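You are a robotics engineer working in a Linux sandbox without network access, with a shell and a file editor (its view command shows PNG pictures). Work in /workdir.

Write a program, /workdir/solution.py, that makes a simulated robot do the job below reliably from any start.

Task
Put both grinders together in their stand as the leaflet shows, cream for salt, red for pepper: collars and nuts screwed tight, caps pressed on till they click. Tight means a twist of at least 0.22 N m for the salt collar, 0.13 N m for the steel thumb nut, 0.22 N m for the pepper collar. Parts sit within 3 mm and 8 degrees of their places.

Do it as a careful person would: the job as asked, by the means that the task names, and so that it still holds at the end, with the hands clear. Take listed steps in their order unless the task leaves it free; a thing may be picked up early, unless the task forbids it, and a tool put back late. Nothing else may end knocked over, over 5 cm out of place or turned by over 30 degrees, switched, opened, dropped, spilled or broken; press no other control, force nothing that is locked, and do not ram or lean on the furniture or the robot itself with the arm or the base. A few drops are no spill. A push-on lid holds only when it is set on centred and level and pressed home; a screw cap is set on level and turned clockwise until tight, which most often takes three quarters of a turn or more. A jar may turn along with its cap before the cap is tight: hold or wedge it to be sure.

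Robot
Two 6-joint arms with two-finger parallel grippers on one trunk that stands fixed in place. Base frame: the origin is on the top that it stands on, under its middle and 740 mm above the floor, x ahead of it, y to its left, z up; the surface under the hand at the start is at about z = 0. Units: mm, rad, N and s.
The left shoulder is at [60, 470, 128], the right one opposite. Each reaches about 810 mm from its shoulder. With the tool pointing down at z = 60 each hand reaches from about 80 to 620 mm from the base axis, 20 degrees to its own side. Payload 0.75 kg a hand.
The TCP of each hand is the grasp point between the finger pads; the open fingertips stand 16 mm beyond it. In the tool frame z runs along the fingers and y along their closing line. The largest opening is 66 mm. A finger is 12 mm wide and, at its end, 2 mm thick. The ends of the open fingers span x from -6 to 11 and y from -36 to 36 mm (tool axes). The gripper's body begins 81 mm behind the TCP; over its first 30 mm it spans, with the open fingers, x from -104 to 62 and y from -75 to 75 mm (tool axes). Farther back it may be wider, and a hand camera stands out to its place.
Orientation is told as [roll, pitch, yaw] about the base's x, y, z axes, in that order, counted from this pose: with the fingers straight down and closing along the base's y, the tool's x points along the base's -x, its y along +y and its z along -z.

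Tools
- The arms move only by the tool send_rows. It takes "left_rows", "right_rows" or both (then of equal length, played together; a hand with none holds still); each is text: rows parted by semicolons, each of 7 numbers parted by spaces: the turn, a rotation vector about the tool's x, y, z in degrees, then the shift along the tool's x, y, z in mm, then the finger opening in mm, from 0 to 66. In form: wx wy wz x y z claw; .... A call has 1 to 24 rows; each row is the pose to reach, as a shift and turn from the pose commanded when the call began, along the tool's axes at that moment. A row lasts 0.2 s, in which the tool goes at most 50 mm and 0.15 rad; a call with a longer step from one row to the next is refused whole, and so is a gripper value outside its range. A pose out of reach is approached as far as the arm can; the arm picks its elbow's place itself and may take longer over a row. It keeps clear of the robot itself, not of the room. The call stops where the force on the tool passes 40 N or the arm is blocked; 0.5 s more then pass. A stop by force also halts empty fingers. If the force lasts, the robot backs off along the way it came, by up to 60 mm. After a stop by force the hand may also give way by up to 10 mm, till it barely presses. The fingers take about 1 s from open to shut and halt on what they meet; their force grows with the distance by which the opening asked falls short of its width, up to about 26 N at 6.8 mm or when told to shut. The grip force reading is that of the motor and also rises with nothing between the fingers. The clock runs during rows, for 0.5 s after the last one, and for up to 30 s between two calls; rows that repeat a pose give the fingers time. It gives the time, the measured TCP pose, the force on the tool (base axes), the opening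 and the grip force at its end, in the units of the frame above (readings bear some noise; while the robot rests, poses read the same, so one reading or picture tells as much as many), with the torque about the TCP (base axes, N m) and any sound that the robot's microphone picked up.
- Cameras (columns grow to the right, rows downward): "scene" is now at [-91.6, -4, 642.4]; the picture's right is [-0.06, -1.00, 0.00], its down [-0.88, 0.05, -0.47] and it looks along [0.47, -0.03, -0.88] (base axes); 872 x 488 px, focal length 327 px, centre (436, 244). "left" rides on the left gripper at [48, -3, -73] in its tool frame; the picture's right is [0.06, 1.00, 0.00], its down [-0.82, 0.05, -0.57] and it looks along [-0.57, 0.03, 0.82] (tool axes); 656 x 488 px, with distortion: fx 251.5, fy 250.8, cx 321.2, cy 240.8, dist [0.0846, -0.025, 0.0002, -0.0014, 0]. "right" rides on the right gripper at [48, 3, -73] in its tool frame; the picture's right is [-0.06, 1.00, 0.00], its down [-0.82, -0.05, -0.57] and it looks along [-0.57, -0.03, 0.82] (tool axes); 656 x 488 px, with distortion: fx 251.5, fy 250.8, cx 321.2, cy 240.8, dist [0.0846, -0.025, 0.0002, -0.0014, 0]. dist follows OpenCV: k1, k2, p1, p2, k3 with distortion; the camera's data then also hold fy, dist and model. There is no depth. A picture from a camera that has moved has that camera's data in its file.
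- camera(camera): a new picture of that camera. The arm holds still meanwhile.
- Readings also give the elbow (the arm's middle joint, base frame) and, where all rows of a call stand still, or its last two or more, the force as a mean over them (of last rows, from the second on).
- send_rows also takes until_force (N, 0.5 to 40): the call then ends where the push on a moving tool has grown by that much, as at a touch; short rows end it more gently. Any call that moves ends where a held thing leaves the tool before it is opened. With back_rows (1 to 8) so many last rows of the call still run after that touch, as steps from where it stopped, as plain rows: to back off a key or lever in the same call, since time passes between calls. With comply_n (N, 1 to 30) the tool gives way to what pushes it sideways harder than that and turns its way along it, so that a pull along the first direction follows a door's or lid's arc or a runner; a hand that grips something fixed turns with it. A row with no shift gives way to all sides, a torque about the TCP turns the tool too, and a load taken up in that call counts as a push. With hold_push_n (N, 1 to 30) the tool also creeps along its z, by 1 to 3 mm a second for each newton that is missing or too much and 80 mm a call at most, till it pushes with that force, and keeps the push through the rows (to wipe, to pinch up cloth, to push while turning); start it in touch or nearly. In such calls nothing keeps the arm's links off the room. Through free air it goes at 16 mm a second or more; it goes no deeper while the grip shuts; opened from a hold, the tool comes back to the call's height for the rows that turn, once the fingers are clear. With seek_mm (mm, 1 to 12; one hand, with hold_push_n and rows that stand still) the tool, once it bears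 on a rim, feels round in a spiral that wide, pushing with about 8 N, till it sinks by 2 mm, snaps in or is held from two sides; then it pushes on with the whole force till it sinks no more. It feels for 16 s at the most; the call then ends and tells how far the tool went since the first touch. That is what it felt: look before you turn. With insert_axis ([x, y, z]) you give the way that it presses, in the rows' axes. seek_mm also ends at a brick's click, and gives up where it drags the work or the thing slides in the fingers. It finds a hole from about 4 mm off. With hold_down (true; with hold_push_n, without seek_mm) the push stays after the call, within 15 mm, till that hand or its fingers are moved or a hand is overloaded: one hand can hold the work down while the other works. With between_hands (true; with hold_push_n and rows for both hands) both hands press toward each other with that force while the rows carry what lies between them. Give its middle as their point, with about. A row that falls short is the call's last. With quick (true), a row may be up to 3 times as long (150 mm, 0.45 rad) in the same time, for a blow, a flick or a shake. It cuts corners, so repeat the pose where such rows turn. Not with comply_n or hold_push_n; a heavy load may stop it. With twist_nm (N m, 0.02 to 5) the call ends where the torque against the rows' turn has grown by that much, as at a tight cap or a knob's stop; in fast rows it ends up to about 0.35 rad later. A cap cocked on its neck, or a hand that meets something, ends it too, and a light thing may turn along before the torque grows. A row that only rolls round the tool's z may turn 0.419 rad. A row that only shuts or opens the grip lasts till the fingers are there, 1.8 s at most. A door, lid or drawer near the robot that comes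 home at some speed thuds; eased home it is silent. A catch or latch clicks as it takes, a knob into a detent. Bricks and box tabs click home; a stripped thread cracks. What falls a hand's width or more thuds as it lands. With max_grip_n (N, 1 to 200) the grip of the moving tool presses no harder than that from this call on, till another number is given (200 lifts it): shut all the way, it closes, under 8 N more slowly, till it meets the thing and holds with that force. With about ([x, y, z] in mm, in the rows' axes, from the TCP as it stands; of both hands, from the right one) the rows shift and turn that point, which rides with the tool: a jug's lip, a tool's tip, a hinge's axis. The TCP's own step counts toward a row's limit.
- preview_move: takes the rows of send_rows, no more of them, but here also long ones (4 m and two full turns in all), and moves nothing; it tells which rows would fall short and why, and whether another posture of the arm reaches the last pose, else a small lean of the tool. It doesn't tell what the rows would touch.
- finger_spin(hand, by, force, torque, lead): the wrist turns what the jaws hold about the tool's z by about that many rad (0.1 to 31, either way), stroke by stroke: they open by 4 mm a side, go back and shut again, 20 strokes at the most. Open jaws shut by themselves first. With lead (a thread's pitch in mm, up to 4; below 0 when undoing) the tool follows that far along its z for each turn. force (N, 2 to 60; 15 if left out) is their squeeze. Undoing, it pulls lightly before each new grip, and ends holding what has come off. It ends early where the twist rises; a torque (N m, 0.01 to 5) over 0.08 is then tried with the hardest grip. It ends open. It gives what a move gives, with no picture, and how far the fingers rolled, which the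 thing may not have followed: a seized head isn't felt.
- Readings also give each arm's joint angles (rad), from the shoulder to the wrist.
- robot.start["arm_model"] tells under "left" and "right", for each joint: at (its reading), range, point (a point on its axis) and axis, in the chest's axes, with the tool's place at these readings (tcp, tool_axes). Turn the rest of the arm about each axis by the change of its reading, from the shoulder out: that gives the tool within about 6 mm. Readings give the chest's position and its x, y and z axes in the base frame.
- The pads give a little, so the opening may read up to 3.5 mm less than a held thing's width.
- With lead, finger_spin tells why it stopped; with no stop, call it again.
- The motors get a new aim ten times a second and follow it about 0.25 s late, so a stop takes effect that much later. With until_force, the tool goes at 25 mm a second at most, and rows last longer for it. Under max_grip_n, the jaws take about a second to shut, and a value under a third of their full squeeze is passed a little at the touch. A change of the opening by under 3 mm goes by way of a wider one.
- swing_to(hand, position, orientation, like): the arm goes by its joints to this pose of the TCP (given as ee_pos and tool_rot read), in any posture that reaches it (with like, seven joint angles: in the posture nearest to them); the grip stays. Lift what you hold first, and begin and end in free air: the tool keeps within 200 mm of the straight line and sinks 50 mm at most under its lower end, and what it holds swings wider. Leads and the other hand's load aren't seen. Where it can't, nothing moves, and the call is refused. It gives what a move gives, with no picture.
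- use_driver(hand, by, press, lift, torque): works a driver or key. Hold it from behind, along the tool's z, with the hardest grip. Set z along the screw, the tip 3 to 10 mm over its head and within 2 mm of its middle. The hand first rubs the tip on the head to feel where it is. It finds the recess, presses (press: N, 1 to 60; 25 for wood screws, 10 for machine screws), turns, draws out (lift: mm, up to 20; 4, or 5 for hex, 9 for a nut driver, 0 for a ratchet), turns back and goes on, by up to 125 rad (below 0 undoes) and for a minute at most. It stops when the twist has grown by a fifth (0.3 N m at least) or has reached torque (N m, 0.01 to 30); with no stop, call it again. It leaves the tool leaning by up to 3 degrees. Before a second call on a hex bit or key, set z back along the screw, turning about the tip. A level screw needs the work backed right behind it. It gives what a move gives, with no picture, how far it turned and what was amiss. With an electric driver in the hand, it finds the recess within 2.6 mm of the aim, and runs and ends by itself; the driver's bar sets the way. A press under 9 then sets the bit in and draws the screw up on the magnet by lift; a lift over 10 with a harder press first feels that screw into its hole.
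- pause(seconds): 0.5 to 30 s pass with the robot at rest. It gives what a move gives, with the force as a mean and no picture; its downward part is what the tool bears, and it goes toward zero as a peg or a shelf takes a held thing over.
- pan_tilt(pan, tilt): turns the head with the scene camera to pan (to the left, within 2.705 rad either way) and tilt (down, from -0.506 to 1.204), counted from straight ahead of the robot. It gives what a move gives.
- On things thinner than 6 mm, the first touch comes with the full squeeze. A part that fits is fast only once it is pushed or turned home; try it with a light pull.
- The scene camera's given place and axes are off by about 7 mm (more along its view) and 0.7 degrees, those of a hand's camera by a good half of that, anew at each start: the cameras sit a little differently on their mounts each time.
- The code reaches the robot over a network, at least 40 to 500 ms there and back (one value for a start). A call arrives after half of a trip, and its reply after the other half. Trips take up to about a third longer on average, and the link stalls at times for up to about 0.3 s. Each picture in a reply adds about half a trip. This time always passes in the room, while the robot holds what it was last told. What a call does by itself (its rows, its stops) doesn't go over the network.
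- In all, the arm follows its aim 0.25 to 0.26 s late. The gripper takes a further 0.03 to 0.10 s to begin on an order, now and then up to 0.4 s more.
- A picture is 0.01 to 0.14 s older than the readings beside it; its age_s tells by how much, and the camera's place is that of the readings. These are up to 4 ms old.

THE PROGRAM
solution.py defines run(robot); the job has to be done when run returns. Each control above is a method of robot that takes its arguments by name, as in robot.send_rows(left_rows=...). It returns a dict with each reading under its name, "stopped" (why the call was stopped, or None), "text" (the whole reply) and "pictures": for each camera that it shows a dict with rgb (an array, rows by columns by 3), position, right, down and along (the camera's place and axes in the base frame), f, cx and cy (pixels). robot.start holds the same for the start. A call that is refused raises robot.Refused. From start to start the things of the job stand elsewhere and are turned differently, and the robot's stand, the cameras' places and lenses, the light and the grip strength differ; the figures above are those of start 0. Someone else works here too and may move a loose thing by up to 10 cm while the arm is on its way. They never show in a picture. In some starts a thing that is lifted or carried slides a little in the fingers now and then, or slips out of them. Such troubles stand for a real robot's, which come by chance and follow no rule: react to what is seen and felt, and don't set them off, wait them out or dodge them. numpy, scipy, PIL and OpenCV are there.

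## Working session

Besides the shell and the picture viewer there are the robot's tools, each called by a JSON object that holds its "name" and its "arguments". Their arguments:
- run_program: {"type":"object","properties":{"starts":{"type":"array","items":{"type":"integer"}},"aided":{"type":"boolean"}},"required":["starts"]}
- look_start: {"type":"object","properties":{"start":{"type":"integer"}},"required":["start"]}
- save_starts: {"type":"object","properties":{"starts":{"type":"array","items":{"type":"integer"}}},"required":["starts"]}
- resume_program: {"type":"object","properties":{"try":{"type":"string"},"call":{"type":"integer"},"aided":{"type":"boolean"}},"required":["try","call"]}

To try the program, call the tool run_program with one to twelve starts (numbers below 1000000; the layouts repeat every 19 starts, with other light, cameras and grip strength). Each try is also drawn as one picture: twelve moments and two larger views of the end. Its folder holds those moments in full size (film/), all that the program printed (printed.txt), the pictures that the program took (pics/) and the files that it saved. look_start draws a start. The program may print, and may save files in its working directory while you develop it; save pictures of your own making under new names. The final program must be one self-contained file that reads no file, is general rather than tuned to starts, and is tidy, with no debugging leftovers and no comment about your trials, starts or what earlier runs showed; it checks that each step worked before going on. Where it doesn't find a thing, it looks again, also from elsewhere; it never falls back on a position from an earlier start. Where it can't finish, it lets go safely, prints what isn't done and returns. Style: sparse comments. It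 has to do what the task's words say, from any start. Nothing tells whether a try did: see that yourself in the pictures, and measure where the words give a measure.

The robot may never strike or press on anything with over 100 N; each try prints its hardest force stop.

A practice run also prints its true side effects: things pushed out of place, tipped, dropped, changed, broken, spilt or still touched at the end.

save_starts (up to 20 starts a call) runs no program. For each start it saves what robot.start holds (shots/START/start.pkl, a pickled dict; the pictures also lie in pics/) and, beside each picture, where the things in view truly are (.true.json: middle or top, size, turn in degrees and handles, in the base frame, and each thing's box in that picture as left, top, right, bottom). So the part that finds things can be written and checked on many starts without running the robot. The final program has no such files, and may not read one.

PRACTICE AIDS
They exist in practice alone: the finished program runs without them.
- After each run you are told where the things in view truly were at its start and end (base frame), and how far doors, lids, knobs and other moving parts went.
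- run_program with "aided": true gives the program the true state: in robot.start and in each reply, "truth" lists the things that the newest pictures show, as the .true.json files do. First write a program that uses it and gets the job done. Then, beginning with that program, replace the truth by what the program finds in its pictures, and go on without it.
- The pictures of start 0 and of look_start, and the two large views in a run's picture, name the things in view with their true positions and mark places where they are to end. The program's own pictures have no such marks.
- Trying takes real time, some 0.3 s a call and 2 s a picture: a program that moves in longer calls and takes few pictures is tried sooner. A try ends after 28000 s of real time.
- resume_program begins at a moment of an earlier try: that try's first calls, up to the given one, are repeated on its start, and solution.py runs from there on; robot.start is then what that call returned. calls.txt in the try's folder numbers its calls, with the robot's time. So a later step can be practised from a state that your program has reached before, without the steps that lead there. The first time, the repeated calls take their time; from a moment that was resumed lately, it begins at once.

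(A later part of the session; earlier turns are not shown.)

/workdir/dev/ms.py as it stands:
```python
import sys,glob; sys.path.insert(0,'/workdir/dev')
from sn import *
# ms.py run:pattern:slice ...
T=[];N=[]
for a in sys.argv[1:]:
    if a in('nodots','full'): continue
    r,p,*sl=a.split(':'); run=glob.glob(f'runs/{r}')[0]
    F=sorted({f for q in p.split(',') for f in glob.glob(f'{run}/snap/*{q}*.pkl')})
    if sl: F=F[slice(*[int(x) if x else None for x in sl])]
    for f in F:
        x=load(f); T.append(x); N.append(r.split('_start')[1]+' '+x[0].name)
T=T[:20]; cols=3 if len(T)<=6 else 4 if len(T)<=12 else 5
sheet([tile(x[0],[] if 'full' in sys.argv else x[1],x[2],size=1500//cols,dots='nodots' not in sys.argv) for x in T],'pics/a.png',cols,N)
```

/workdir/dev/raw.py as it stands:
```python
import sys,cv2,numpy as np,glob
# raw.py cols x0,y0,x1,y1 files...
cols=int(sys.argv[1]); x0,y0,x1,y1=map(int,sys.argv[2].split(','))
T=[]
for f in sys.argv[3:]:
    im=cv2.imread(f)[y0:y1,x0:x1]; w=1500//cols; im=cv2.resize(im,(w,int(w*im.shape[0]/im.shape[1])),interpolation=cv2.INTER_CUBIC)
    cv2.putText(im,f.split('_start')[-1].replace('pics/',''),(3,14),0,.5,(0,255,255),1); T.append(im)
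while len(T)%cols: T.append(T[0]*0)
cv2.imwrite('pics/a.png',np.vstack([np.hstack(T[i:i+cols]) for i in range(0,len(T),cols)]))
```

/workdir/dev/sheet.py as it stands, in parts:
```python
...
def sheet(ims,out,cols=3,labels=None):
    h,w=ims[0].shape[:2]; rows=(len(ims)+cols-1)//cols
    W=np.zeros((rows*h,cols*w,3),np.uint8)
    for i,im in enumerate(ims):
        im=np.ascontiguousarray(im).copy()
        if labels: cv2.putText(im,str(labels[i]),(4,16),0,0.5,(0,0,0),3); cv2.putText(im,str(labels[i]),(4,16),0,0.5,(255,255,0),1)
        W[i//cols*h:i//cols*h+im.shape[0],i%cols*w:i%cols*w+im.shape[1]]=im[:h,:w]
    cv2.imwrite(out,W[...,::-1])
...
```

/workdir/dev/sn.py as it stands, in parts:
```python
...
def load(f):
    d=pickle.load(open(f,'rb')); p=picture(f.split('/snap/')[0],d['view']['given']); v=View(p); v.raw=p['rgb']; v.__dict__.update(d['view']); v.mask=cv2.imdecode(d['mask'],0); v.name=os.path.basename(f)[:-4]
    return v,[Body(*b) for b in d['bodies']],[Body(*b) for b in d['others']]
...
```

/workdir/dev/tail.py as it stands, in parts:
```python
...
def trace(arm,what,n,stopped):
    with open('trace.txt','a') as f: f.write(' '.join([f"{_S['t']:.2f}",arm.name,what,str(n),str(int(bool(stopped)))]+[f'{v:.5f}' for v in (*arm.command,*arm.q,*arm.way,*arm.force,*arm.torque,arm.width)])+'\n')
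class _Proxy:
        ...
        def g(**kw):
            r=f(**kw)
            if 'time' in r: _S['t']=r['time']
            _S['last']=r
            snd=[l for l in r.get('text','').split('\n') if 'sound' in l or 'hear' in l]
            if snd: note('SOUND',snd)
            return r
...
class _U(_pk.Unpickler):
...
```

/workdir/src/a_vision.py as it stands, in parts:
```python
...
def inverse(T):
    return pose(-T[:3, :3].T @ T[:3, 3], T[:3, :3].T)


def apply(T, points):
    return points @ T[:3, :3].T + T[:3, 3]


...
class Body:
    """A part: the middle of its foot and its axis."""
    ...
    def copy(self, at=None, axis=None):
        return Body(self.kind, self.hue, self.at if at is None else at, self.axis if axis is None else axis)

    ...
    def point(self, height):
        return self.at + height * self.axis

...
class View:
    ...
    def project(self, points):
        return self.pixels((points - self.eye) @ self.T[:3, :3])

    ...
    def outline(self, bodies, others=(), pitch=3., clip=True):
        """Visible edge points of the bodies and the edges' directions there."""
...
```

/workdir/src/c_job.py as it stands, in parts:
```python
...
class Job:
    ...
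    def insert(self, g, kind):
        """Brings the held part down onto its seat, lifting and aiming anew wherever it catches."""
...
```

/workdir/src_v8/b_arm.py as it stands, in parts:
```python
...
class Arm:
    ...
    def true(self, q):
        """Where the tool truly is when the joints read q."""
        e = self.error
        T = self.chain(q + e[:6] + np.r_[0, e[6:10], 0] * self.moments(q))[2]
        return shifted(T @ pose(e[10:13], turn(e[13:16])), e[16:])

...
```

```bash
cd /workdir; grep -v -E "preview" runs/029_start211/notes.txt | awk '/CK saltnutdown/{f=1} f' | awk '/pick pepper nut/{exit} {print}' | grep -v "  bear" | tail -60 | cut -c1-210; ls runs/029_start211/snap | awk -F_ '$1>880 && $1<1050' | tr '\n' ' '
```

```text
818   go [ 0.7 -0.4  0.4 -0.1 -0.1  0.2] dq [-0.3  0.0 -1.3 -1.7 -1.6  0.7] F [ 1.3 -2.5  1.1] 1
819 regrip 20.00 [-1.1  0.5 20.3]
824 turn 2.89 [  1.4  -0.7 120.9] F [-0.7  0.7 10.7] T [13.0  9.0  2.0] 20.00 False
829 measure salt nut [  0.1   0.1 121.2] ax[-1.3 -0.1] 0.72 group 0.55 [ 0.0  0.0 -0.8] seat 118
831   go [-0.0  0.4  0.5 -0.3 -0.1  0.5] dq [-0.4 -5.2  6.6  0.6 -6.4  7.7] F [-1.2  2.6 -0.4] 1
832 regrip 19.20 [-1.1 -0.2 20.5]
837 turn 2.90 [  0.8  -0.2 120.6] F [-0.9  1.7  4.5] T [-10.0  -6.0   3.0] 19.20 False
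842 measure salt nut [  0.1   0.2 120.8] ax[-0.8 -0.3] 0.69 group 0.58 [ 0.0  0.0 -0.8] seat 118
843   go [-0.3  0.7 -0.2  0.1 -0.1  0.2] dq [ 0.1 -0.2  0.2 -0.2  2.6  4.3] F [-0.5  0.3  0.0] 1
844 regrip 19.60 [-1.2  0.3 20.2]
850 turn 2.89 [  1.0  -0.6 120.0] F [-0.7  1.1  5.6] T [-10.0  -2.0  -1.0] 19.20 False
854 measure salt nut [  0.1   0.2 120.5] ax[-1.0 -0.1] 0.72 group 0.59 [ 0.0  0.0 -0.8] seat 118
856 regrip 20.00 [-0.0  0.4 19.9]
862 turn 2.89 [  1.4  -0.6 120.0] F [ 0.8 -2.3  8.8] T [-2.0  8.0  4.0] 20.00 False
867 measure salt nut [  0.0   0.2 120.0] ax[-0.8 -0.2] 0.69 group 0.52 [0.0 0.0 0.0] seat 118
869 regrip 19.20 [-0.5  0.5 19.9]
876 turn 2.89 [  1.5  -0.6 119.3] F [ 1.5 -2.2 10.4] T [5.0 7.0 6.0] 19.20 False
881 measure salt nut [  0.1   0.1 119.6] ax[-1.2 -0.1] 0.70 group 0.55 [ 0.0  0.0 -0.8] seat 118
883 regrip 20.00 [-0.3 -0.2 19.6]
891 turn 2.89 [  0.2  -0.6 118.9] F [-0.6 -1.8 10.5] T [ 1.0 10.0  0.0] 20.00 False
895 measure salt nut [ -0.0  -0.5 118.4] ax[-0.8 -0.4] 0.74 group 0.53 [ 0.0  0.8 -3.2] seat 118
896   go [-0.5  0.2  0.4 -0.5  0.1  0.3] dq [  0.6  -7.8  10.9   1.1 -11.8   4.9] F [-1.2  2.6 -1.2] 1
898 regrip 19.60 [-0.9 -0.7 20.5]
904 turn 2.89 [ -0.6  -0.9 117.7] F [-0.3  1.0  6.1] T [-7.0 -9.0  2.0] 19.60 False
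909 measure salt nut [  0.0   0.1 118.7] ax[-0.8 -0.2] 0.70 group 0.51 [-0.8 -0.8  0.8] seat 118
910   go [ 0.2  0.4 -0.3 -0.1  0.3  0.1] dq [-2.9 -1.3  3.0  5.3 -1.9 -1.9] F [ 0.3  1.2 -1.5] 1
911 regrip 19.20 [-0.5  0.1 19.9]
918 STOP stopped in row 20 (left hand): the torque grew by the amount asked; the commanded pose is  F [-1.4  1.1  1.3] T [-12.0   0.0   0.0]
919 turn 2.25 [  1.0  -1.1 118.2] F [-1.0  0.6 -0.3] T [ 0.0  6.0 -2.0] 19.20 True
924 measure salt nut [ -0.0   0.3 117.9] ax[ 0.1 -0.5] 0.70 group 0.52 [-0.8 -0.8  0.0] seat 118
926   go [ 0.2 -0.3 -2.5  0.2 -0.0 -0.0] dq [ 0.5  3.8  2.5 -1.4 -3.6  0.1] F [ 0.6 -0.1 -1.0] 3
931   go [ 0.4  1.0 -0.4 -0.2 -0.2  0.2] dq [-2.4 -4.6  5.5 -0.9 -4.9  1.7] F [-0.1 -0.5  1.5] 17
936   go [-1.2  1.0 -2.5  0.2  0.2  0.0] dq [ 4.5  5.7  4.8  4.7 -5.4 -0.1] F [0.8 0.6 1.4] 4
936 steady [-0.6 -1.9  1.5] 0.57 [ 1.2  0.1  2.7  0.0 -1.1 -0.0]
938   go [ 0.6  1.2 -0.4  0.0 -0.0 -0.0] dq [-4.7  0.2  3.3 -5.2 -3.3 -0.2] F [0.2 2.0 1.1] 4
938 steady [0.2 1.9 0.2] 0.69 [ 1.2  0.3  2.6 -0.0 -1.1 -0.0]
940   go [-0.7  1.7 -0.2  0.0 -0.0  0.2] dq [ 2.5 -2.4  6.7  6.2 -4.0 -2.8] F [0.1 1.3 0.9] 4
941   go [ 0.1  0.3 -1.8  0.7  0.2  0.0] dq [-2.6 -0.4  0.5 -5.1  9.4  1.4] F [-0.6  1.5  0.7] 1
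943 steadied 50.00 [-0.9  4.5  2.1] [ 0.3 -0.2 -1.7]
943 CK saltsteady
947   go [-0.8 -1.3  0.1 -0.1  0.1 -0.2] dq [-0.1 -9.4 15.9  2.0 -7.2  3.7] F [-0.8 -2.8 -0.2] 16
947 over nut [ 0.6 -2.1  1.5] 0.61 lean 0.00 [ 1.2  0.6  0.8  0.0  1.7 -0.3]
948   go [ 0.1  0.6 -0.7 -0.0 -0.1  0.4] dq [ 0.2  1.1  0.5 -0.0 -3.0 -6.3] F [1.0 1.4 0.9] 3
950 regrip 20.00 [-0.4  0.4 19.0]
957 tighten 0.62 F [ 0.3 -2.8  1.1] T 18.29 19.20 [ 0.0 18.3]
960 over nut [ 0.1 -0.1 -0.7] 0.58 lean 0.00 [ 1.2  0.6  0.9  0.0  1.6 -0.3]
962   go [-0.2  0.1 -4.5 -0.3  0.3  0.1] dq [ 0.6  6.6  3.4 -0.0 -2.4 -2.1] F [ 1.6  6.4 -0.5] 1
963   go [-0.6 -0.8 -2.2 -0.3  0.2  0.5] dq [ 0.4  0.2  7.2  0.7 -1.8 -5.6] F [ 0.7  0.9 -1.3] 1
964   go [-0.2 -0.4  0.9 -0.1  0.1  0.0] dq [-0.1 -0.2 -2.5  0.9  4.4 -0.4] F [-0.2 -0.5 -2.4] 1
965 regrip 19.20 [-0.6  0.4 22.0]
968 STOP stopped in row 7 (right hand): the torque grew by the amount asked; the commanded pose is  F [-1.6 -0.9 -0.1] T [12.0 -4.0  0.0]
969 tighten 0.15 F [ 0.6 -0.3  0.3] T -1.05 19.20 [ 0.0 18.3 24.0]
974   go [-0.3 -0.6  1.0  0.0  0.0 -0.0] dq [ 0.2 -3.2  2.3  0.1  1.0  0.1] F [-1.3 -5.4 -1.7] 3
978   go [-1.2  1.3  0.0 -0.3  0.2 -0.1] dq [ 6.4  5.8 -5.4  0.0  5.7  7.4] F [-0.3  0.5  1.4] 17
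982   go [-0.2  0.0  0.7 -0.3  0.0 -0.1] dq [-1.0 -0.1  0.6 -4.6 -4.5  3.2] F [ 0.4 -2.1 -2.1] 7
988   go [-0.2  0.5  1.0 -0.4 -0.1 -0.0] dq [-0.2 -7.4  8.3  0.9 -7.8 -0.6] F [-1.1  4.0 -0.5] 10
988 measure salt nut [  0.2  -0.2 118.6] ax[ 0.2 -1.4] 0.51 group 0.53 [ 1.6 -0.8 -3.2] seat 118
992   go [-0.3 -0.3  1.0  0.2  0.1 -0.1] dq [ 1.8  2.4 -5.7 -0.1  7.8 -0.5] F [-0.1 -0.8  1.7] 10
992 CK saltnut
997   go [ 0.4  1.4  0.3 -0.1  0.0 -0.1] dq [-1.5  4.4 -5.9  0.2  3.0 -0.7] F [0.5 0.5 1.5] 14
0881.0_23_l_measure_nut.pkl 0895.0_24_l_measure_nut.pkl 0908.8_25_l_measure_nut.pkl 0923.7_26_l_measure_nut.pkl 0935.6_27_l_side.pkl 0937.9_28_l_side.pkl 0946.6_29_r_lean.pkl 0960.3_30_r_lean.pkl 0988.3_31_l_measure_nut.pkl 0996.9_32_r_over_nut.pkl 1001.2_33_r_grip_nut.pkl 1018.5_34_r_over_nut.pkl 1022.5_35_r_grip_nut.pkl 1026.1_36_r_far_nut.pkl 1034.3_37_l_find_stand.pkl 1034.3_38_l_find_stand.pkl 1042.6_39_l_find_stand.pkl 1042.6_40_l_find_stand.pkl 1042.6_41_l_find_stand.pkl 1042.6_42_l_find_stand.pkl 1042.6_43_l_find_stand.pkl 
```

```bash
cd /workdir; python3 dev/ms.py '029_start211:side,lean,far_nut,find_stand:0:12' full nodots; cp pics/a.png pics/b.png;  python3 dev/ms.py '029_start217:far_seal,measure_seal,find_stand,find_seal:4:16' full nodots
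```

```text
(no output)
```

```bash
cd /workdir; cp pics/a.png pics/c.png; python3 - <<'E'
import sys; sys.path.insert(0,'dev')
from sn import *
F=[f for f in sorted(glob.glob('runs/029_start211/snap/*.pkl')) if 900<float(os.path.basename(f)[:6])<1040 and 'over_nut' not in f and 'grip_nut' not in f]
L=[load(f) for f in F]
sheet([cv2.resize(x[0].raw[::-1,::-1],(500,372)) for x in L],'pics/b.png',4,[x[0].name for x in L])
E
grep -v -E "preview|  go|  bear" runs/029_start211/notes.txt | grep -E "pepper (head|washer)|peck (head|washer)|tips" | cut -c1-200
```

```text
63 pepper head [ 255.9 -197.4    4.0] 0.78
63 pepper washer [  70.6 -274.9   10.7] 0.70
633 peck head [-0.1 -0.7 83.6] rest 83
644 pick pepper head [ 256.4 -197.5    4.0] [ 0.1 -0.2  0.2] 0.78 yaw -0.00 lean 0.00
662 peck head [ 0.4  0.1 82.9] rest 83
667 measure pepper head [ 0.1  0.1 83.1] ax[ 0.9 -0.5] 0.68 group 0.50 [-1.6  0.0 -0.8] seat 83
686 peck washer [  0.2   1.3 117.4] rest 119
686    tips 115.30
688    tips 115.40
688    tips 119.62
700 pick pepper washer [  70.6 -274.9   11.0] [ 0.4  0.9 -0.2] 0.62 yaw -0.00 lean 0.00
714 peck washer [ -1.5   0.1 117.5] rest 119
714    tips 115.69
715    tips 118.22
716    tips 118.63
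720 measure pepper washer [ -0.2   0.5 113.8] ax[ 0.3 -0.6] 0.72 group 0.63 [ 0.0  0.0 -3.2] seat 114
```

View /workdir/pics/b.png

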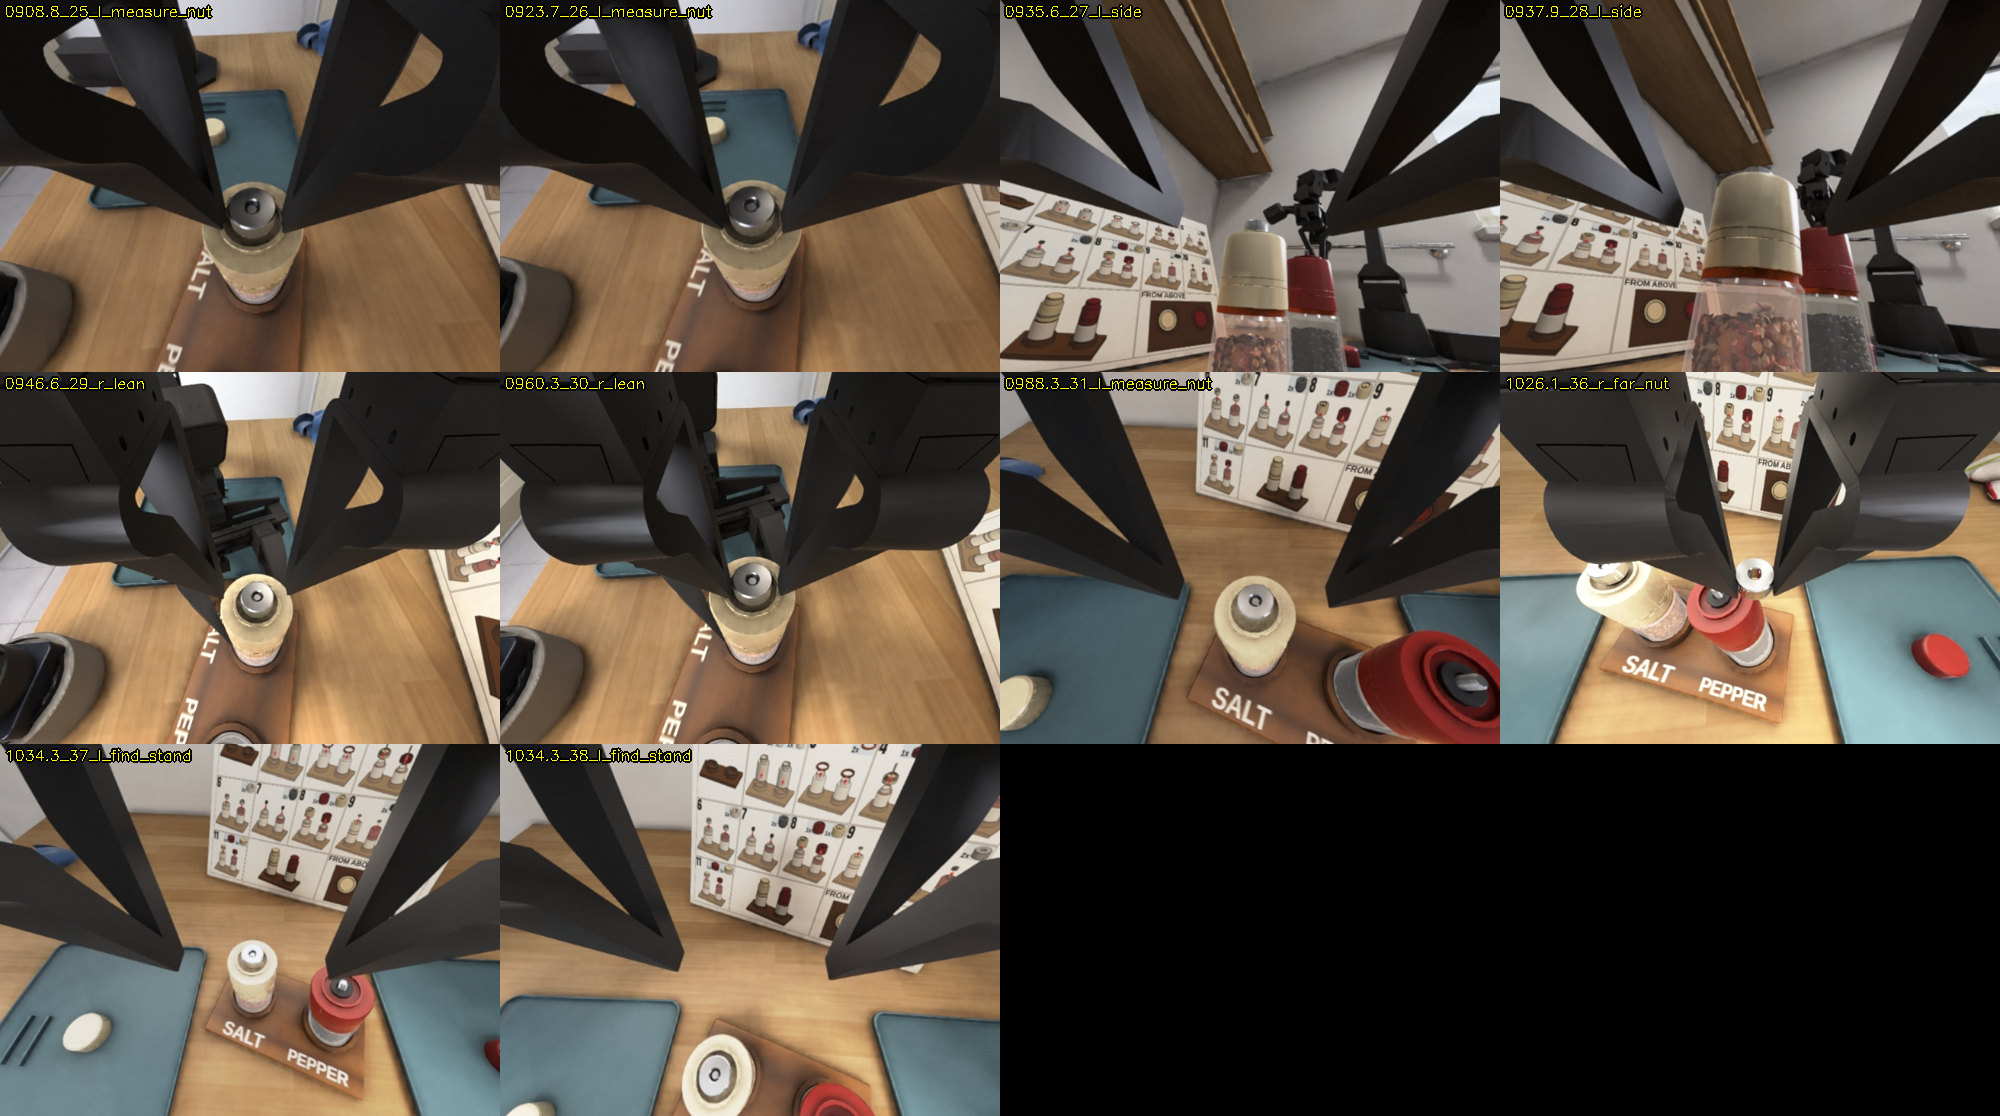

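View /workdir/pics/c.png

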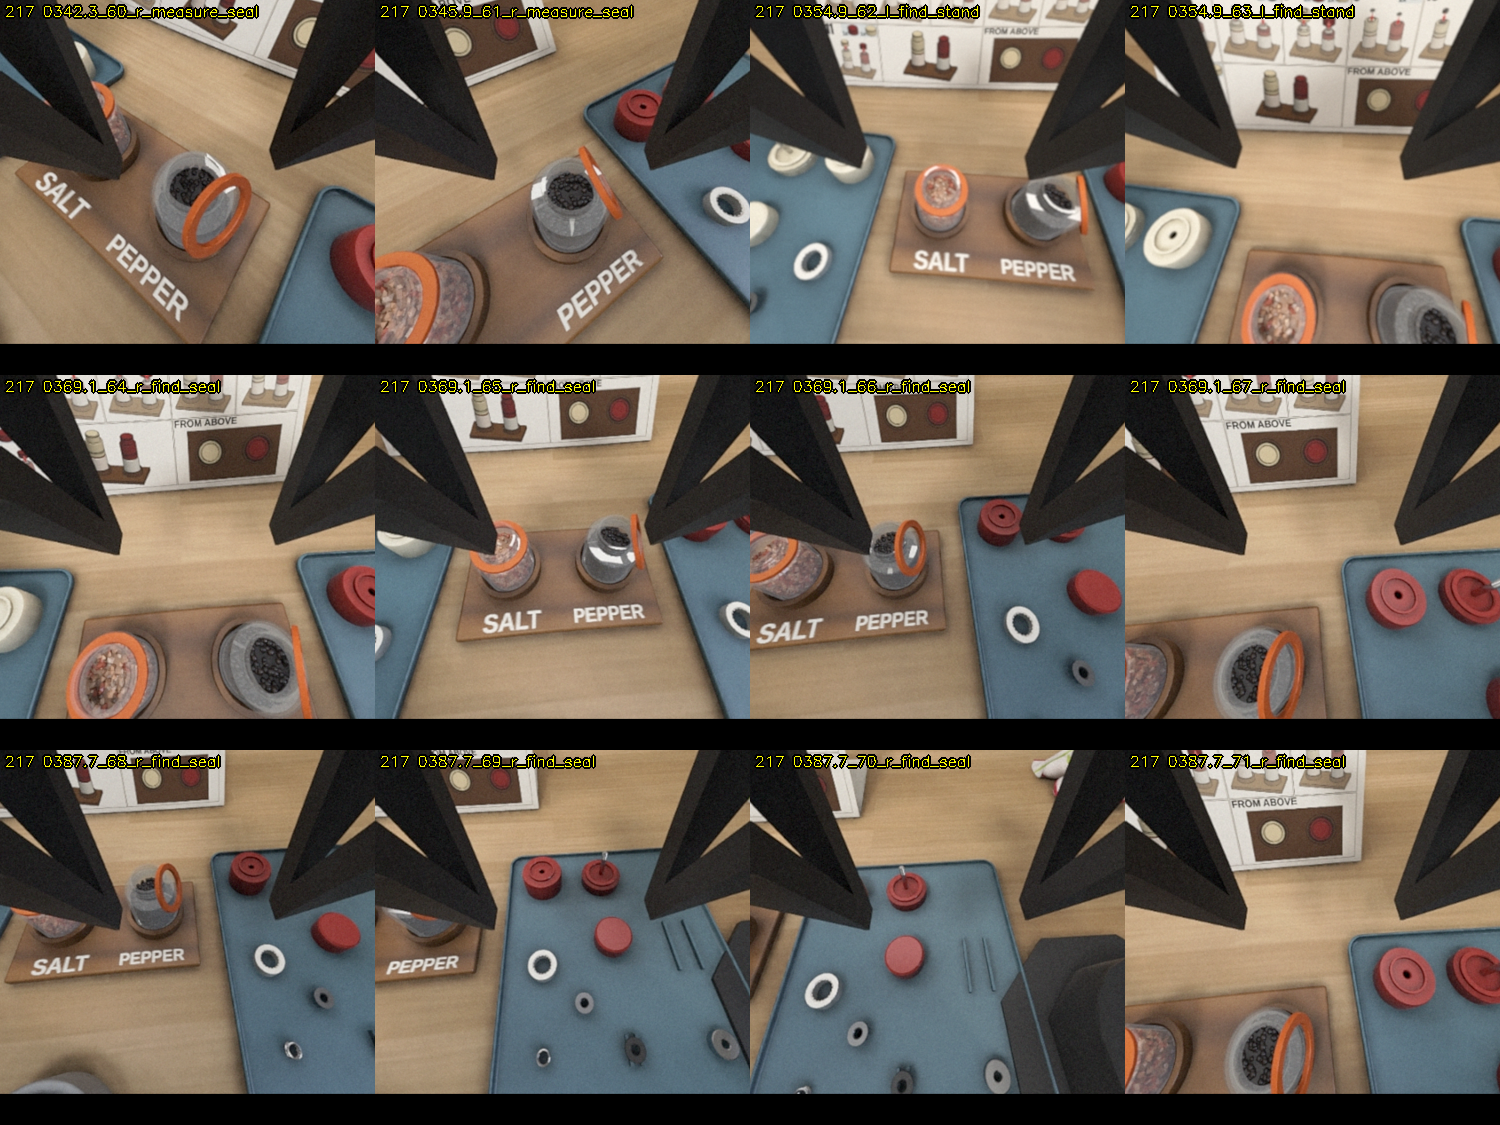

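```bash
cd /workdir; awk '$1>942 && $1<993' runs/029_start211/trace.txt | awk '{printf "%s %s %s n=%s F %.1f %.1f %.1f T %.2f %.2f %.2f w %s\n",$1,$2,$3,$4,$24,$25,$26,$27,$28,$29,$30}'; ls runs/029_start211/film | head -30; awk '$2>942 && $2<993' runs/029_start211/calls.txt | cut -c1-160; python3 - <<'E'
import sys; sys.path.insert(0,'dev')
from sn import *
F=[f for f in sorted(glob.glob('runs/029_start211/snap/*.pkl')) if 920<float(os.path.basename(f)[:6])<990]
T=[]
for f in F:
    v,B,O=load(f); im=(255*(v.raw/255.)**.7).astype(np.uint8); v.mask[:]=0
    P=[Body('well','wood',(192.7,-72.9,0)),Body('jar','wood',(192.7,-72.9,12)),Body('head','wood',(192.7,-72.9,95))]
    for u in v.project(v.outline(P,clip=False)[0]): cv2.circle(im,tuple(u.round().astype(int)),1,(0,255,0),-1)
    T.append(im[::-1,::-1].copy())
sheet(T,'pics/b.png',3,[os.path.basename(f) for f in F])
E
```

```text
942.60 left send n=1 F -0.9 4.5 2.1 T -0.03 -0.03 0.00 w 50.00000
946.60 right send n=16 F -0.8 -2.8 -0.2 T -0.05 0.02 0.02 w 34.00000
948.40 right send n=3 F 1.0 1.4 0.9 T -0.04 0.03 0.02 w 34.00000
950.00 right send n=1 F -0.6 -1.8 3.8 T 0.06 0.05 0.00 w 20.00000
956.70 right send n=22 F 0.3 -2.8 1.1 T 0.08 -0.02 0.18 w 19.20000
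957.90 right swing n=0 F 0.1 -1.8 0.0 T -0.01 0.00 0.06 w 19.20000
959.10 right send n=1 F 2.1 3.1 0.6 T -0.05 0.08 0.00 w 26.40000
960.30 right send n=2 F -0.5 -0.2 -0.2 T -0.01 -0.02 0.02 w 26.40000
961.70 right send n=1 F 1.6 6.4 -0.5 T -0.07 0.04 -0.02 w 26.40000
962.60 right send n=1 F 0.7 0.9 -1.3 T 0.08 0.00 -0.03 w 26.40000
963.60 right send n=1 F -0.2 -0.5 -2.4 T 0.10 0.00 -0.02 w 26.40000
964.70 right send n=1 F 1.6 2.2 -0.4 T -0.08 0.12 0.05 w 19.20000
968.40 right send n=22 F -1.6 -0.9 -0.1 T 0.12 -0.04 0.00 w 19.20000
969.30 right swing n=0 F 0.6 -0.3 0.3 T 0.00 -0.04 -0.01 w 19.20000
970.20 right swing n=0 F -0.8 -1.4 -0.4 T 0.00 -0.04 0.02 w 19.20000
971.40 right send n=1 F 1.0 2.2 0.4 T -0.07 0.05 0.02 w 26.40000
972.30 right swing n=0 F 1.1 1.2 0.6 T -0.08 0.04 0.03 w 26.40000
973.70 right send n=3 F -1.3 -5.4 -1.7 T 0.05 0.00 0.02 w 26.40000
977.90 right send n=17 F -0.3 0.5 1.4 T -0.08 0.02 0.04 w 66.00000
978.80 left swing n=0 F 1.6 -1.6 0.2 T -0.09 -0.02 0.00 w 50.00000
979.90 left send n=1 F -0.1 0.2 -0.9 T -0.07 -0.04 0.03 w 66.00000
982.10 left send n=7 F 0.4 -2.1 -2.1 T -0.05 -0.04 0.00 w 66.00000
985.60 left swing n=0 F -0.6 0.6 -0.7 T -0.07 -0.08 -0.02 w 66.00000
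988.30 left send n=10 F -1.1 4.0 -0.5 T -0.07 -0.04 -0.06 w 66.00000
991.60 left send n=10 F -0.1 -0.8 1.7 T 0.04 0.04 0.00 w 66.00000
00_0s.png
01_37s.png
02_112s.png
03_157s.png
04_217s.png
05_341s.png
06_469s.png
07_713s.png
08_834s.png
09_978s.png
10_1205s.png
11_1370s.png
701 942.6 s send_rows
702 946.6 s send_rows
703 946.8 s camera
704 948.4 s send_rows
705 950.0 s send_rows
706 956.7 s send_rows
707 957.9 s swing_to
708 959.1 s send_rows
709 960.3 s send_rows
710 960.5 s camera
711 961.7 s send_rows
712 962.6 s send_rows
713 963.6 s send_rows
714 964.7 s send_rows
715 968.4 s send_rows
716 969.3 s swing_to
717 970.2 s swing_to
718 971.4 s send_rows
719 972.3 s swing_to
720 973.7 s send_rows
721 977.9 s send_rows
722 978.8 s swing_to
723 979.9 s send_rows
724 982.1 s send_rows
725 985.6 s swing_to
726 988.3 s send_rows
727 988.6 s camera
728 991.6 s send_rows
729 992.1 s preview_move
730 992.3 s preview_move
731 992.6 s preview_move
732 992.8 s preview_move
```

View /workdir/pics/b.png

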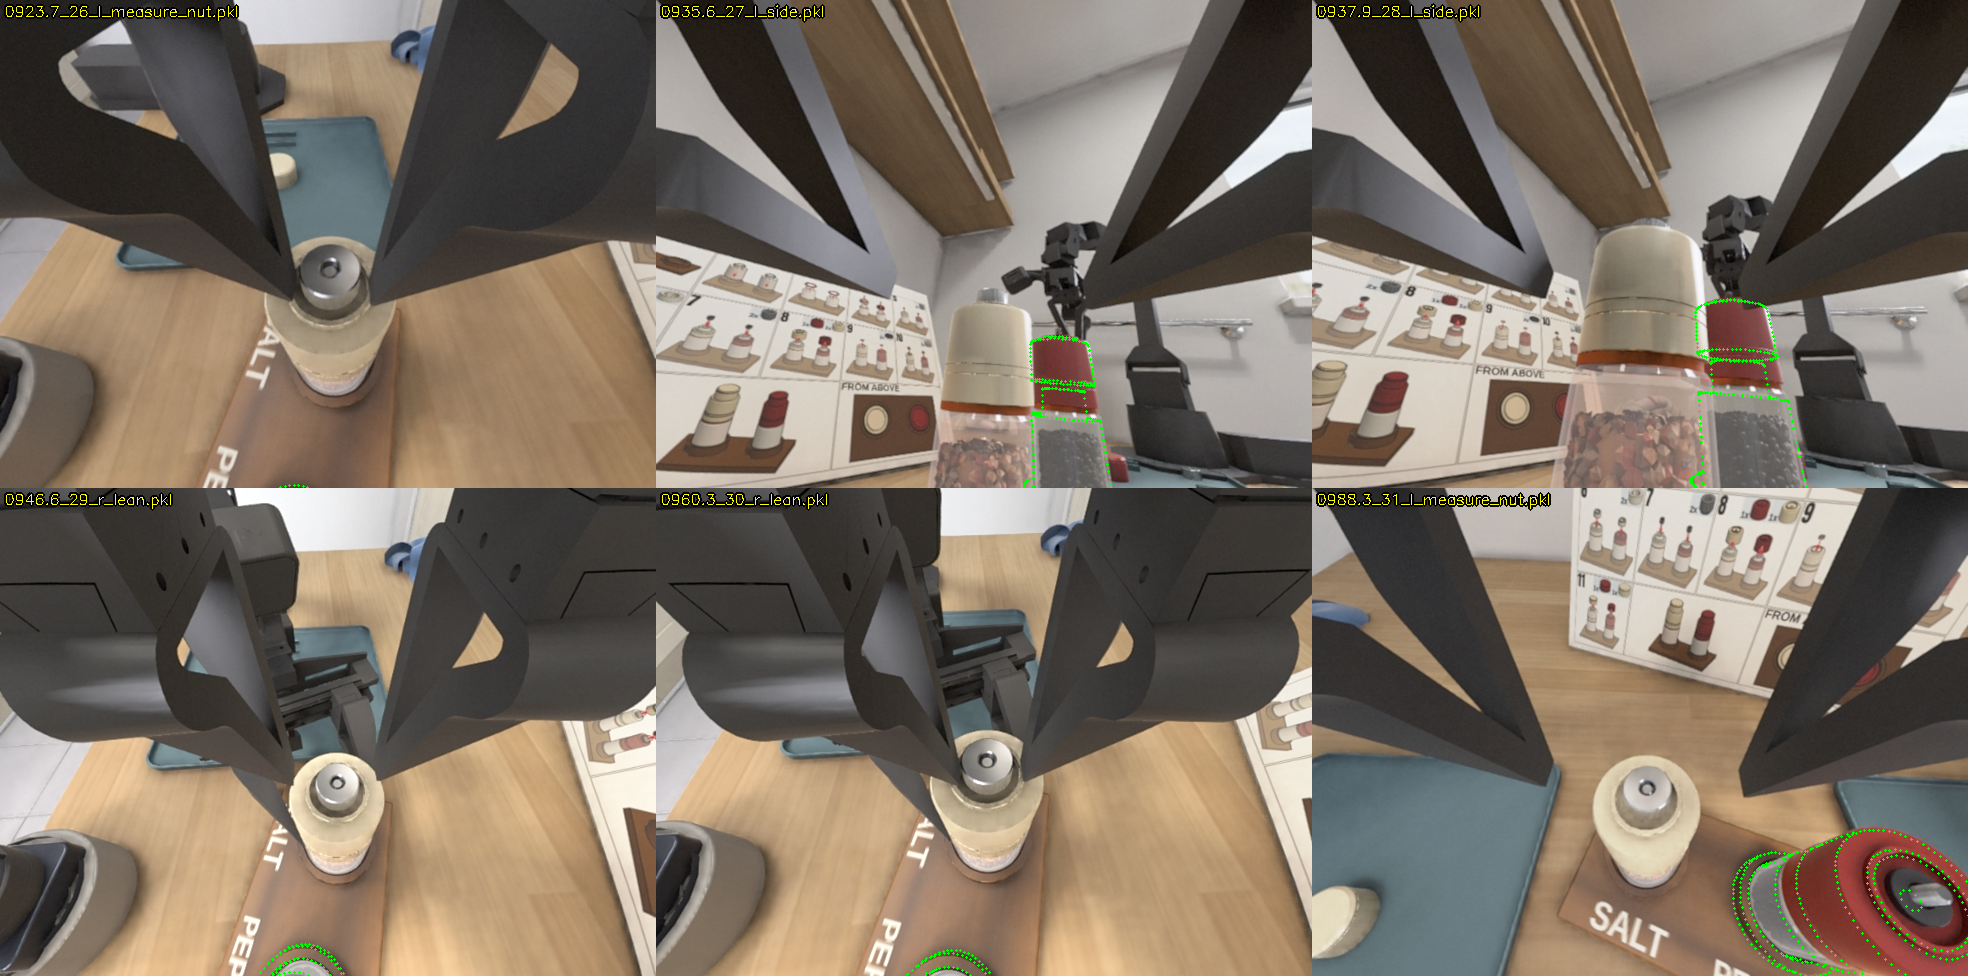

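```bash
cd /workdir; awk '$1>990 && $1<1027' runs/029_start211/trace.txt | awk '{printf "%s %s %s n=%s F %.1f %.1f %.1f T %.2f %.2f %.2f w %s\n",$1,$2,$3,$4,$24,$25,$26,$27,$28,$29,$30}'; cat > dev/hit.py <<'E'
import sys; sys.path.insert(0,'/workdir/dev')
from sv import *
import sv
run='runs/029_start211'; job=sv._U(open(glob.glob(run+'/ck_*saltnut.pkl')[0],'rb')).load(); arm=job.grinders[1].arm; g=job.grinders[1]
for l in open(run+'/trace.txt'):
    w=l.split()
    if 1000<float(w[0])<1020 and w[1]=='right':
        T=arm.true(np.array(w[11:17],float)); print(w[0],T[:3,3],'axis in tool',*[apply(inverse(T),g.point(h)) for h in(40,80,113)])
E
python3 dev/hit.py; grep -h "set down" runs/02[479]_*/notes.txt | cut -c1-110
```

```text
991.60 left send n=10 F -0.1 -0.8 1.7 T 0.04 0.04 0.00 w 66.00000
996.90 right send n=14 F 0.5 0.5 1.5 T -0.07 0.02 0.02 w 66.00000
998.90 right send n=4 F 0.3 1.0 0.6 T -0.08 0.03 0.06 w 34.00000
999.80 right send n=1 F 0.4 -0.1 2.1 T -0.08 0.04 0.00 w 34.00000
1001.20 right send n=1 F 0.0 1.4 3.4 T -0.01 0.03 -0.01 w 19.20000
1003.10 right send n=4 F -0.4 -0.5 -2.6 T 0.07 0.01 -0.03 w 19.20000
1006.50 right send n=11 F 0.2 -0.7 0.4 T -0.03 0.06 0.01 w 19.20000
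1008.30 right send n=3 F 0.5 0.4 0.4 T -0.06 0.04 -0.02 w 19.20000
1009.60 right send n=3 F 0.2 1.1 0.5 T -0.07 0.01 -0.02 w 19.20000
1010.60 right send n=1 F 0.1 2.1 6.5 T -0.14 0.07 -0.04 w 19.20000
1011.60 right swing n=0 F 0.1 -0.3 0.5 T -0.02 -0.08 0.00 w 19.20000
1013.00 right send n=1 F 1.0 2.0 0.6 T -0.08 0.02 0.03 w 26.40000
1014.40 right send n=3 F -0.6 -1.1 -1.1 T 0.06 -0.04 0.04 w 26.40000
1018.50 right send n=15 F 1.5 0.0 0.7 T -0.10 0.08 -0.03 w 66.00000
1020.20 right send n=3 F 0.0 1.0 1.8 T -0.03 0.03 0.00 w 34.00000
1021.20 right send n=1 F 0.2 0.2 1.7 T -0.08 0.02 0.00 w 34.00000
1022.50 right send n=1 F -0.7 1.1 7.4 T -0.10 -0.01 0.04 w 19.20000
1026.10 right send n=12 F -1.5 -3.9 -0.6 T 0.02 -0.06 0.00 w 19.20000
1001.20 [  71.9 -341.3   21.0] axis in tool [-229.2  -62.6 -176.6] [-208.3  -62.6 -210.7] [-191.1  -62.7 -238.8]
1003.10 [  75.4 -321.8   54.0] axis in tool [-229.0  -64.7 -138.1] [-208.1  -64.6 -172.2] [-190.9  -64.5 -200.3]
1006.50 [ 258.8 -188.3   53.6] axis in tool [-85.7  87.9 -51.2] [-64.7  87.9 -85.2] [ -47.3   87.9 -113.2]
1008.30 [ 260.5 -184.6   31.4] axis in tool [-71.5  88.8 -67.3] [ -50.8   88.7 -101.6] [ -33.8   88.6 -129.8]
1009.60 [ 257.9 -186.4   22.9] axis in tool [-68.2  87.3 -75.6] [ -47.3   87.3 -109.8] [ -30.1   87.3 -137.9]
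1010.60 [ 258.3 -186.3   22.3] axis in tool [-67.7  87.0 -76.7] [ -46.8   86.9 -110.8] [ -29.5   86.9 -138.9]
1011.60 [ 258.2 -186.2   22.3] axis in tool [-67.9  86.7 -76.9] [ -46.9   86.5 -111.0] [ -29.7   86.4 -139.1]
1013.00 [ 258.3 -186.0   22.1] axis in tool [-67.6  86.8 -76.9] [ -46.7   86.5 -111.0] [ -29.5   86.4 -139.2]
1014.40 [ 259.7 -178.7   33.2] axis in tool [-66.9  86.7 -63.6] [-46.0  86.4 -97.8] [ -28.8   86.1 -125.9]
1018.50 [ 255.2 -197.1   59.1] axis in tool [ 62.2 124.4   7.4] [ 62.2 124.5 -32.6] [ 62.1 124.6 -65.6]
1001 set down [ 249.0 -344.2    3.9] [ 249.3 -344.6    4.0] yaw 1.41 0
1127 set down [251.0 316.3   6.5] [250.4 316.5   4.0] yaw -0.00 0
1035 set down [ 255.3 -352.8    5.0] [ 254.7 -353.3    4.0] yaw 1.37 0
1068 set down [ 240.5 -355.5    4.8] [ 240.4 -355.2    4.0] yaw 1.49 0
1123 set down [ 226.1 -193.8    5.8] [ 225.9 -194.0    4.0] yaw 1.42 0
1171 set down [ 236.8 -349.2    4.4] [ 238.1 -349.7    4.0] yaw 1.51 0
979 set down [ 252.7 -356.6    3.6] [ 252.4 -356.2    4.0] yaw 1.39 0
205 set down [ 245.3 -358.2    4.8] [ 245.3 -357.8    4.0] yaw 0.00 0
1082 set down [ 242.4 -354.4    4.5] [ 245.3 -357.8    4.0] yaw 1.44 0
852 set down [ 250.0 -358.0    3.7] [ 250.2 -357.6    4.0] yaw 1.40 0
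911 set down [ 250.2 -357.6    2.8] [ 249.3 -357.5    4.0] yaw 1.41 0
1140 set down [ 248.6 -345.7    3.6] [ 249.4 -344.9    4.0] yaw 1.42 0
979 set down [ 239.9 -192.4    5.5] [ 239.7 -192.5    4.0] yaw 1.35 0
1104 set down [ 257.8 -200.4    6.8] [ 257.0 -200.1    4.0] yaw 1.26 0
1089 set down [ 247.1 -344.8    1.9] [ 246.9 -345.2    4.0] yaw 1.43 0
1180 set down [ 238.9 -187.9    1.8] [ 239.1 -187.7    4.0] yaw 1.45 0
1028 set down [ 253.1 -184.7    5.0] [ 253.3 -184.6    4.0] yaw 1.36 0
993 set down [ 253.5 -357.2    2.9] [ 253.5 -356.8    4.0] yaw 1.37 0
1011 set down [ 256.1 -197.2    4.8] [ 256.4 -197.5    4.0] yaw 1.37 0
1057 set down [ 256.7 -198.3    4.3] [ 256.4 -197.5    4.0] yaw -0.00 0
1101 set down [ 256.5 -198.1    4.5] [ 256.4 -197.5    4.0] yaw 0.00 0
1145 set down [ 256.9 -197.4    4.3] [ 256.4 -197.5    4.0] yaw 0.00 0
1189 set down [ 256.9 -197.6    4.3] [ 256.4 -197.5    4.0] yaw 0.00 0
1232 set down [ 256.7 -197.8    4.3] [ 256.4 -197.5    4.0] yaw -0.00 0
1276 set down [ 256.3 -197.6    4.5] [ 256.4 -197.5    4.0] yaw -0.00 0
1319 set down [ 256.3 -198.1    4.3] [ 256.4 -197.5    4.0] yaw 0.01 0
1364 set down [ 256.8 -197.6    4.1] [ 256.4 -197.5    4.0] yaw 0.00 0
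1158 set down [ 241.5 -354.2    3.9] [ 241.6 -353.5    4.0] yaw 1.50 0
1117 set down [ 240.3 -192.7    5.2] [ 240.2 -192.4    4.0] yaw 1.36 0
996 set down [ 226.6 -193.4    4.6] [ 226.8 -192.7    4.0] yaw 1.40 0
841 set down [ 253.7 -200.1    3.7] [ 253.0 -200.8    4.0] yaw 1.39 0
1218 set down [ 235.5 -338.0    5.8] [ 235.1 -338.2    4.0] yaw 1.52 0
939 set down [ 245.5 -360.1    4.9] [ 245.7 -359.9    4.0] yaw 1.27 0
954 set down [ 251.1 -357.4    3.2] [ 250.3 -358.2    4.0] yaw 1.40 0
1018 set down [ 248.5 -358.5    2.4] [ 249.6 -358.0    4.0] yaw 1.42 0
973 set down [ 244.0 -348.6    3.7] [ 243.8 -348.6    4.0] yaw 1.46 0
1089 set down [ 251.4 -359.5    4.1] [ 250.8 -359.2    4.0] yaw 1.39 0
```

```bash
cd /workdir; python3 dev/raw.py 2 0,0,2000,2000 runs/029_start211/film/09_978s.png runs/029_start211/film/10_1205s.png runs/029_start211/film/08_834s.png runs/029_start211/film/11_1370s.png
```

```text
(no output)
```

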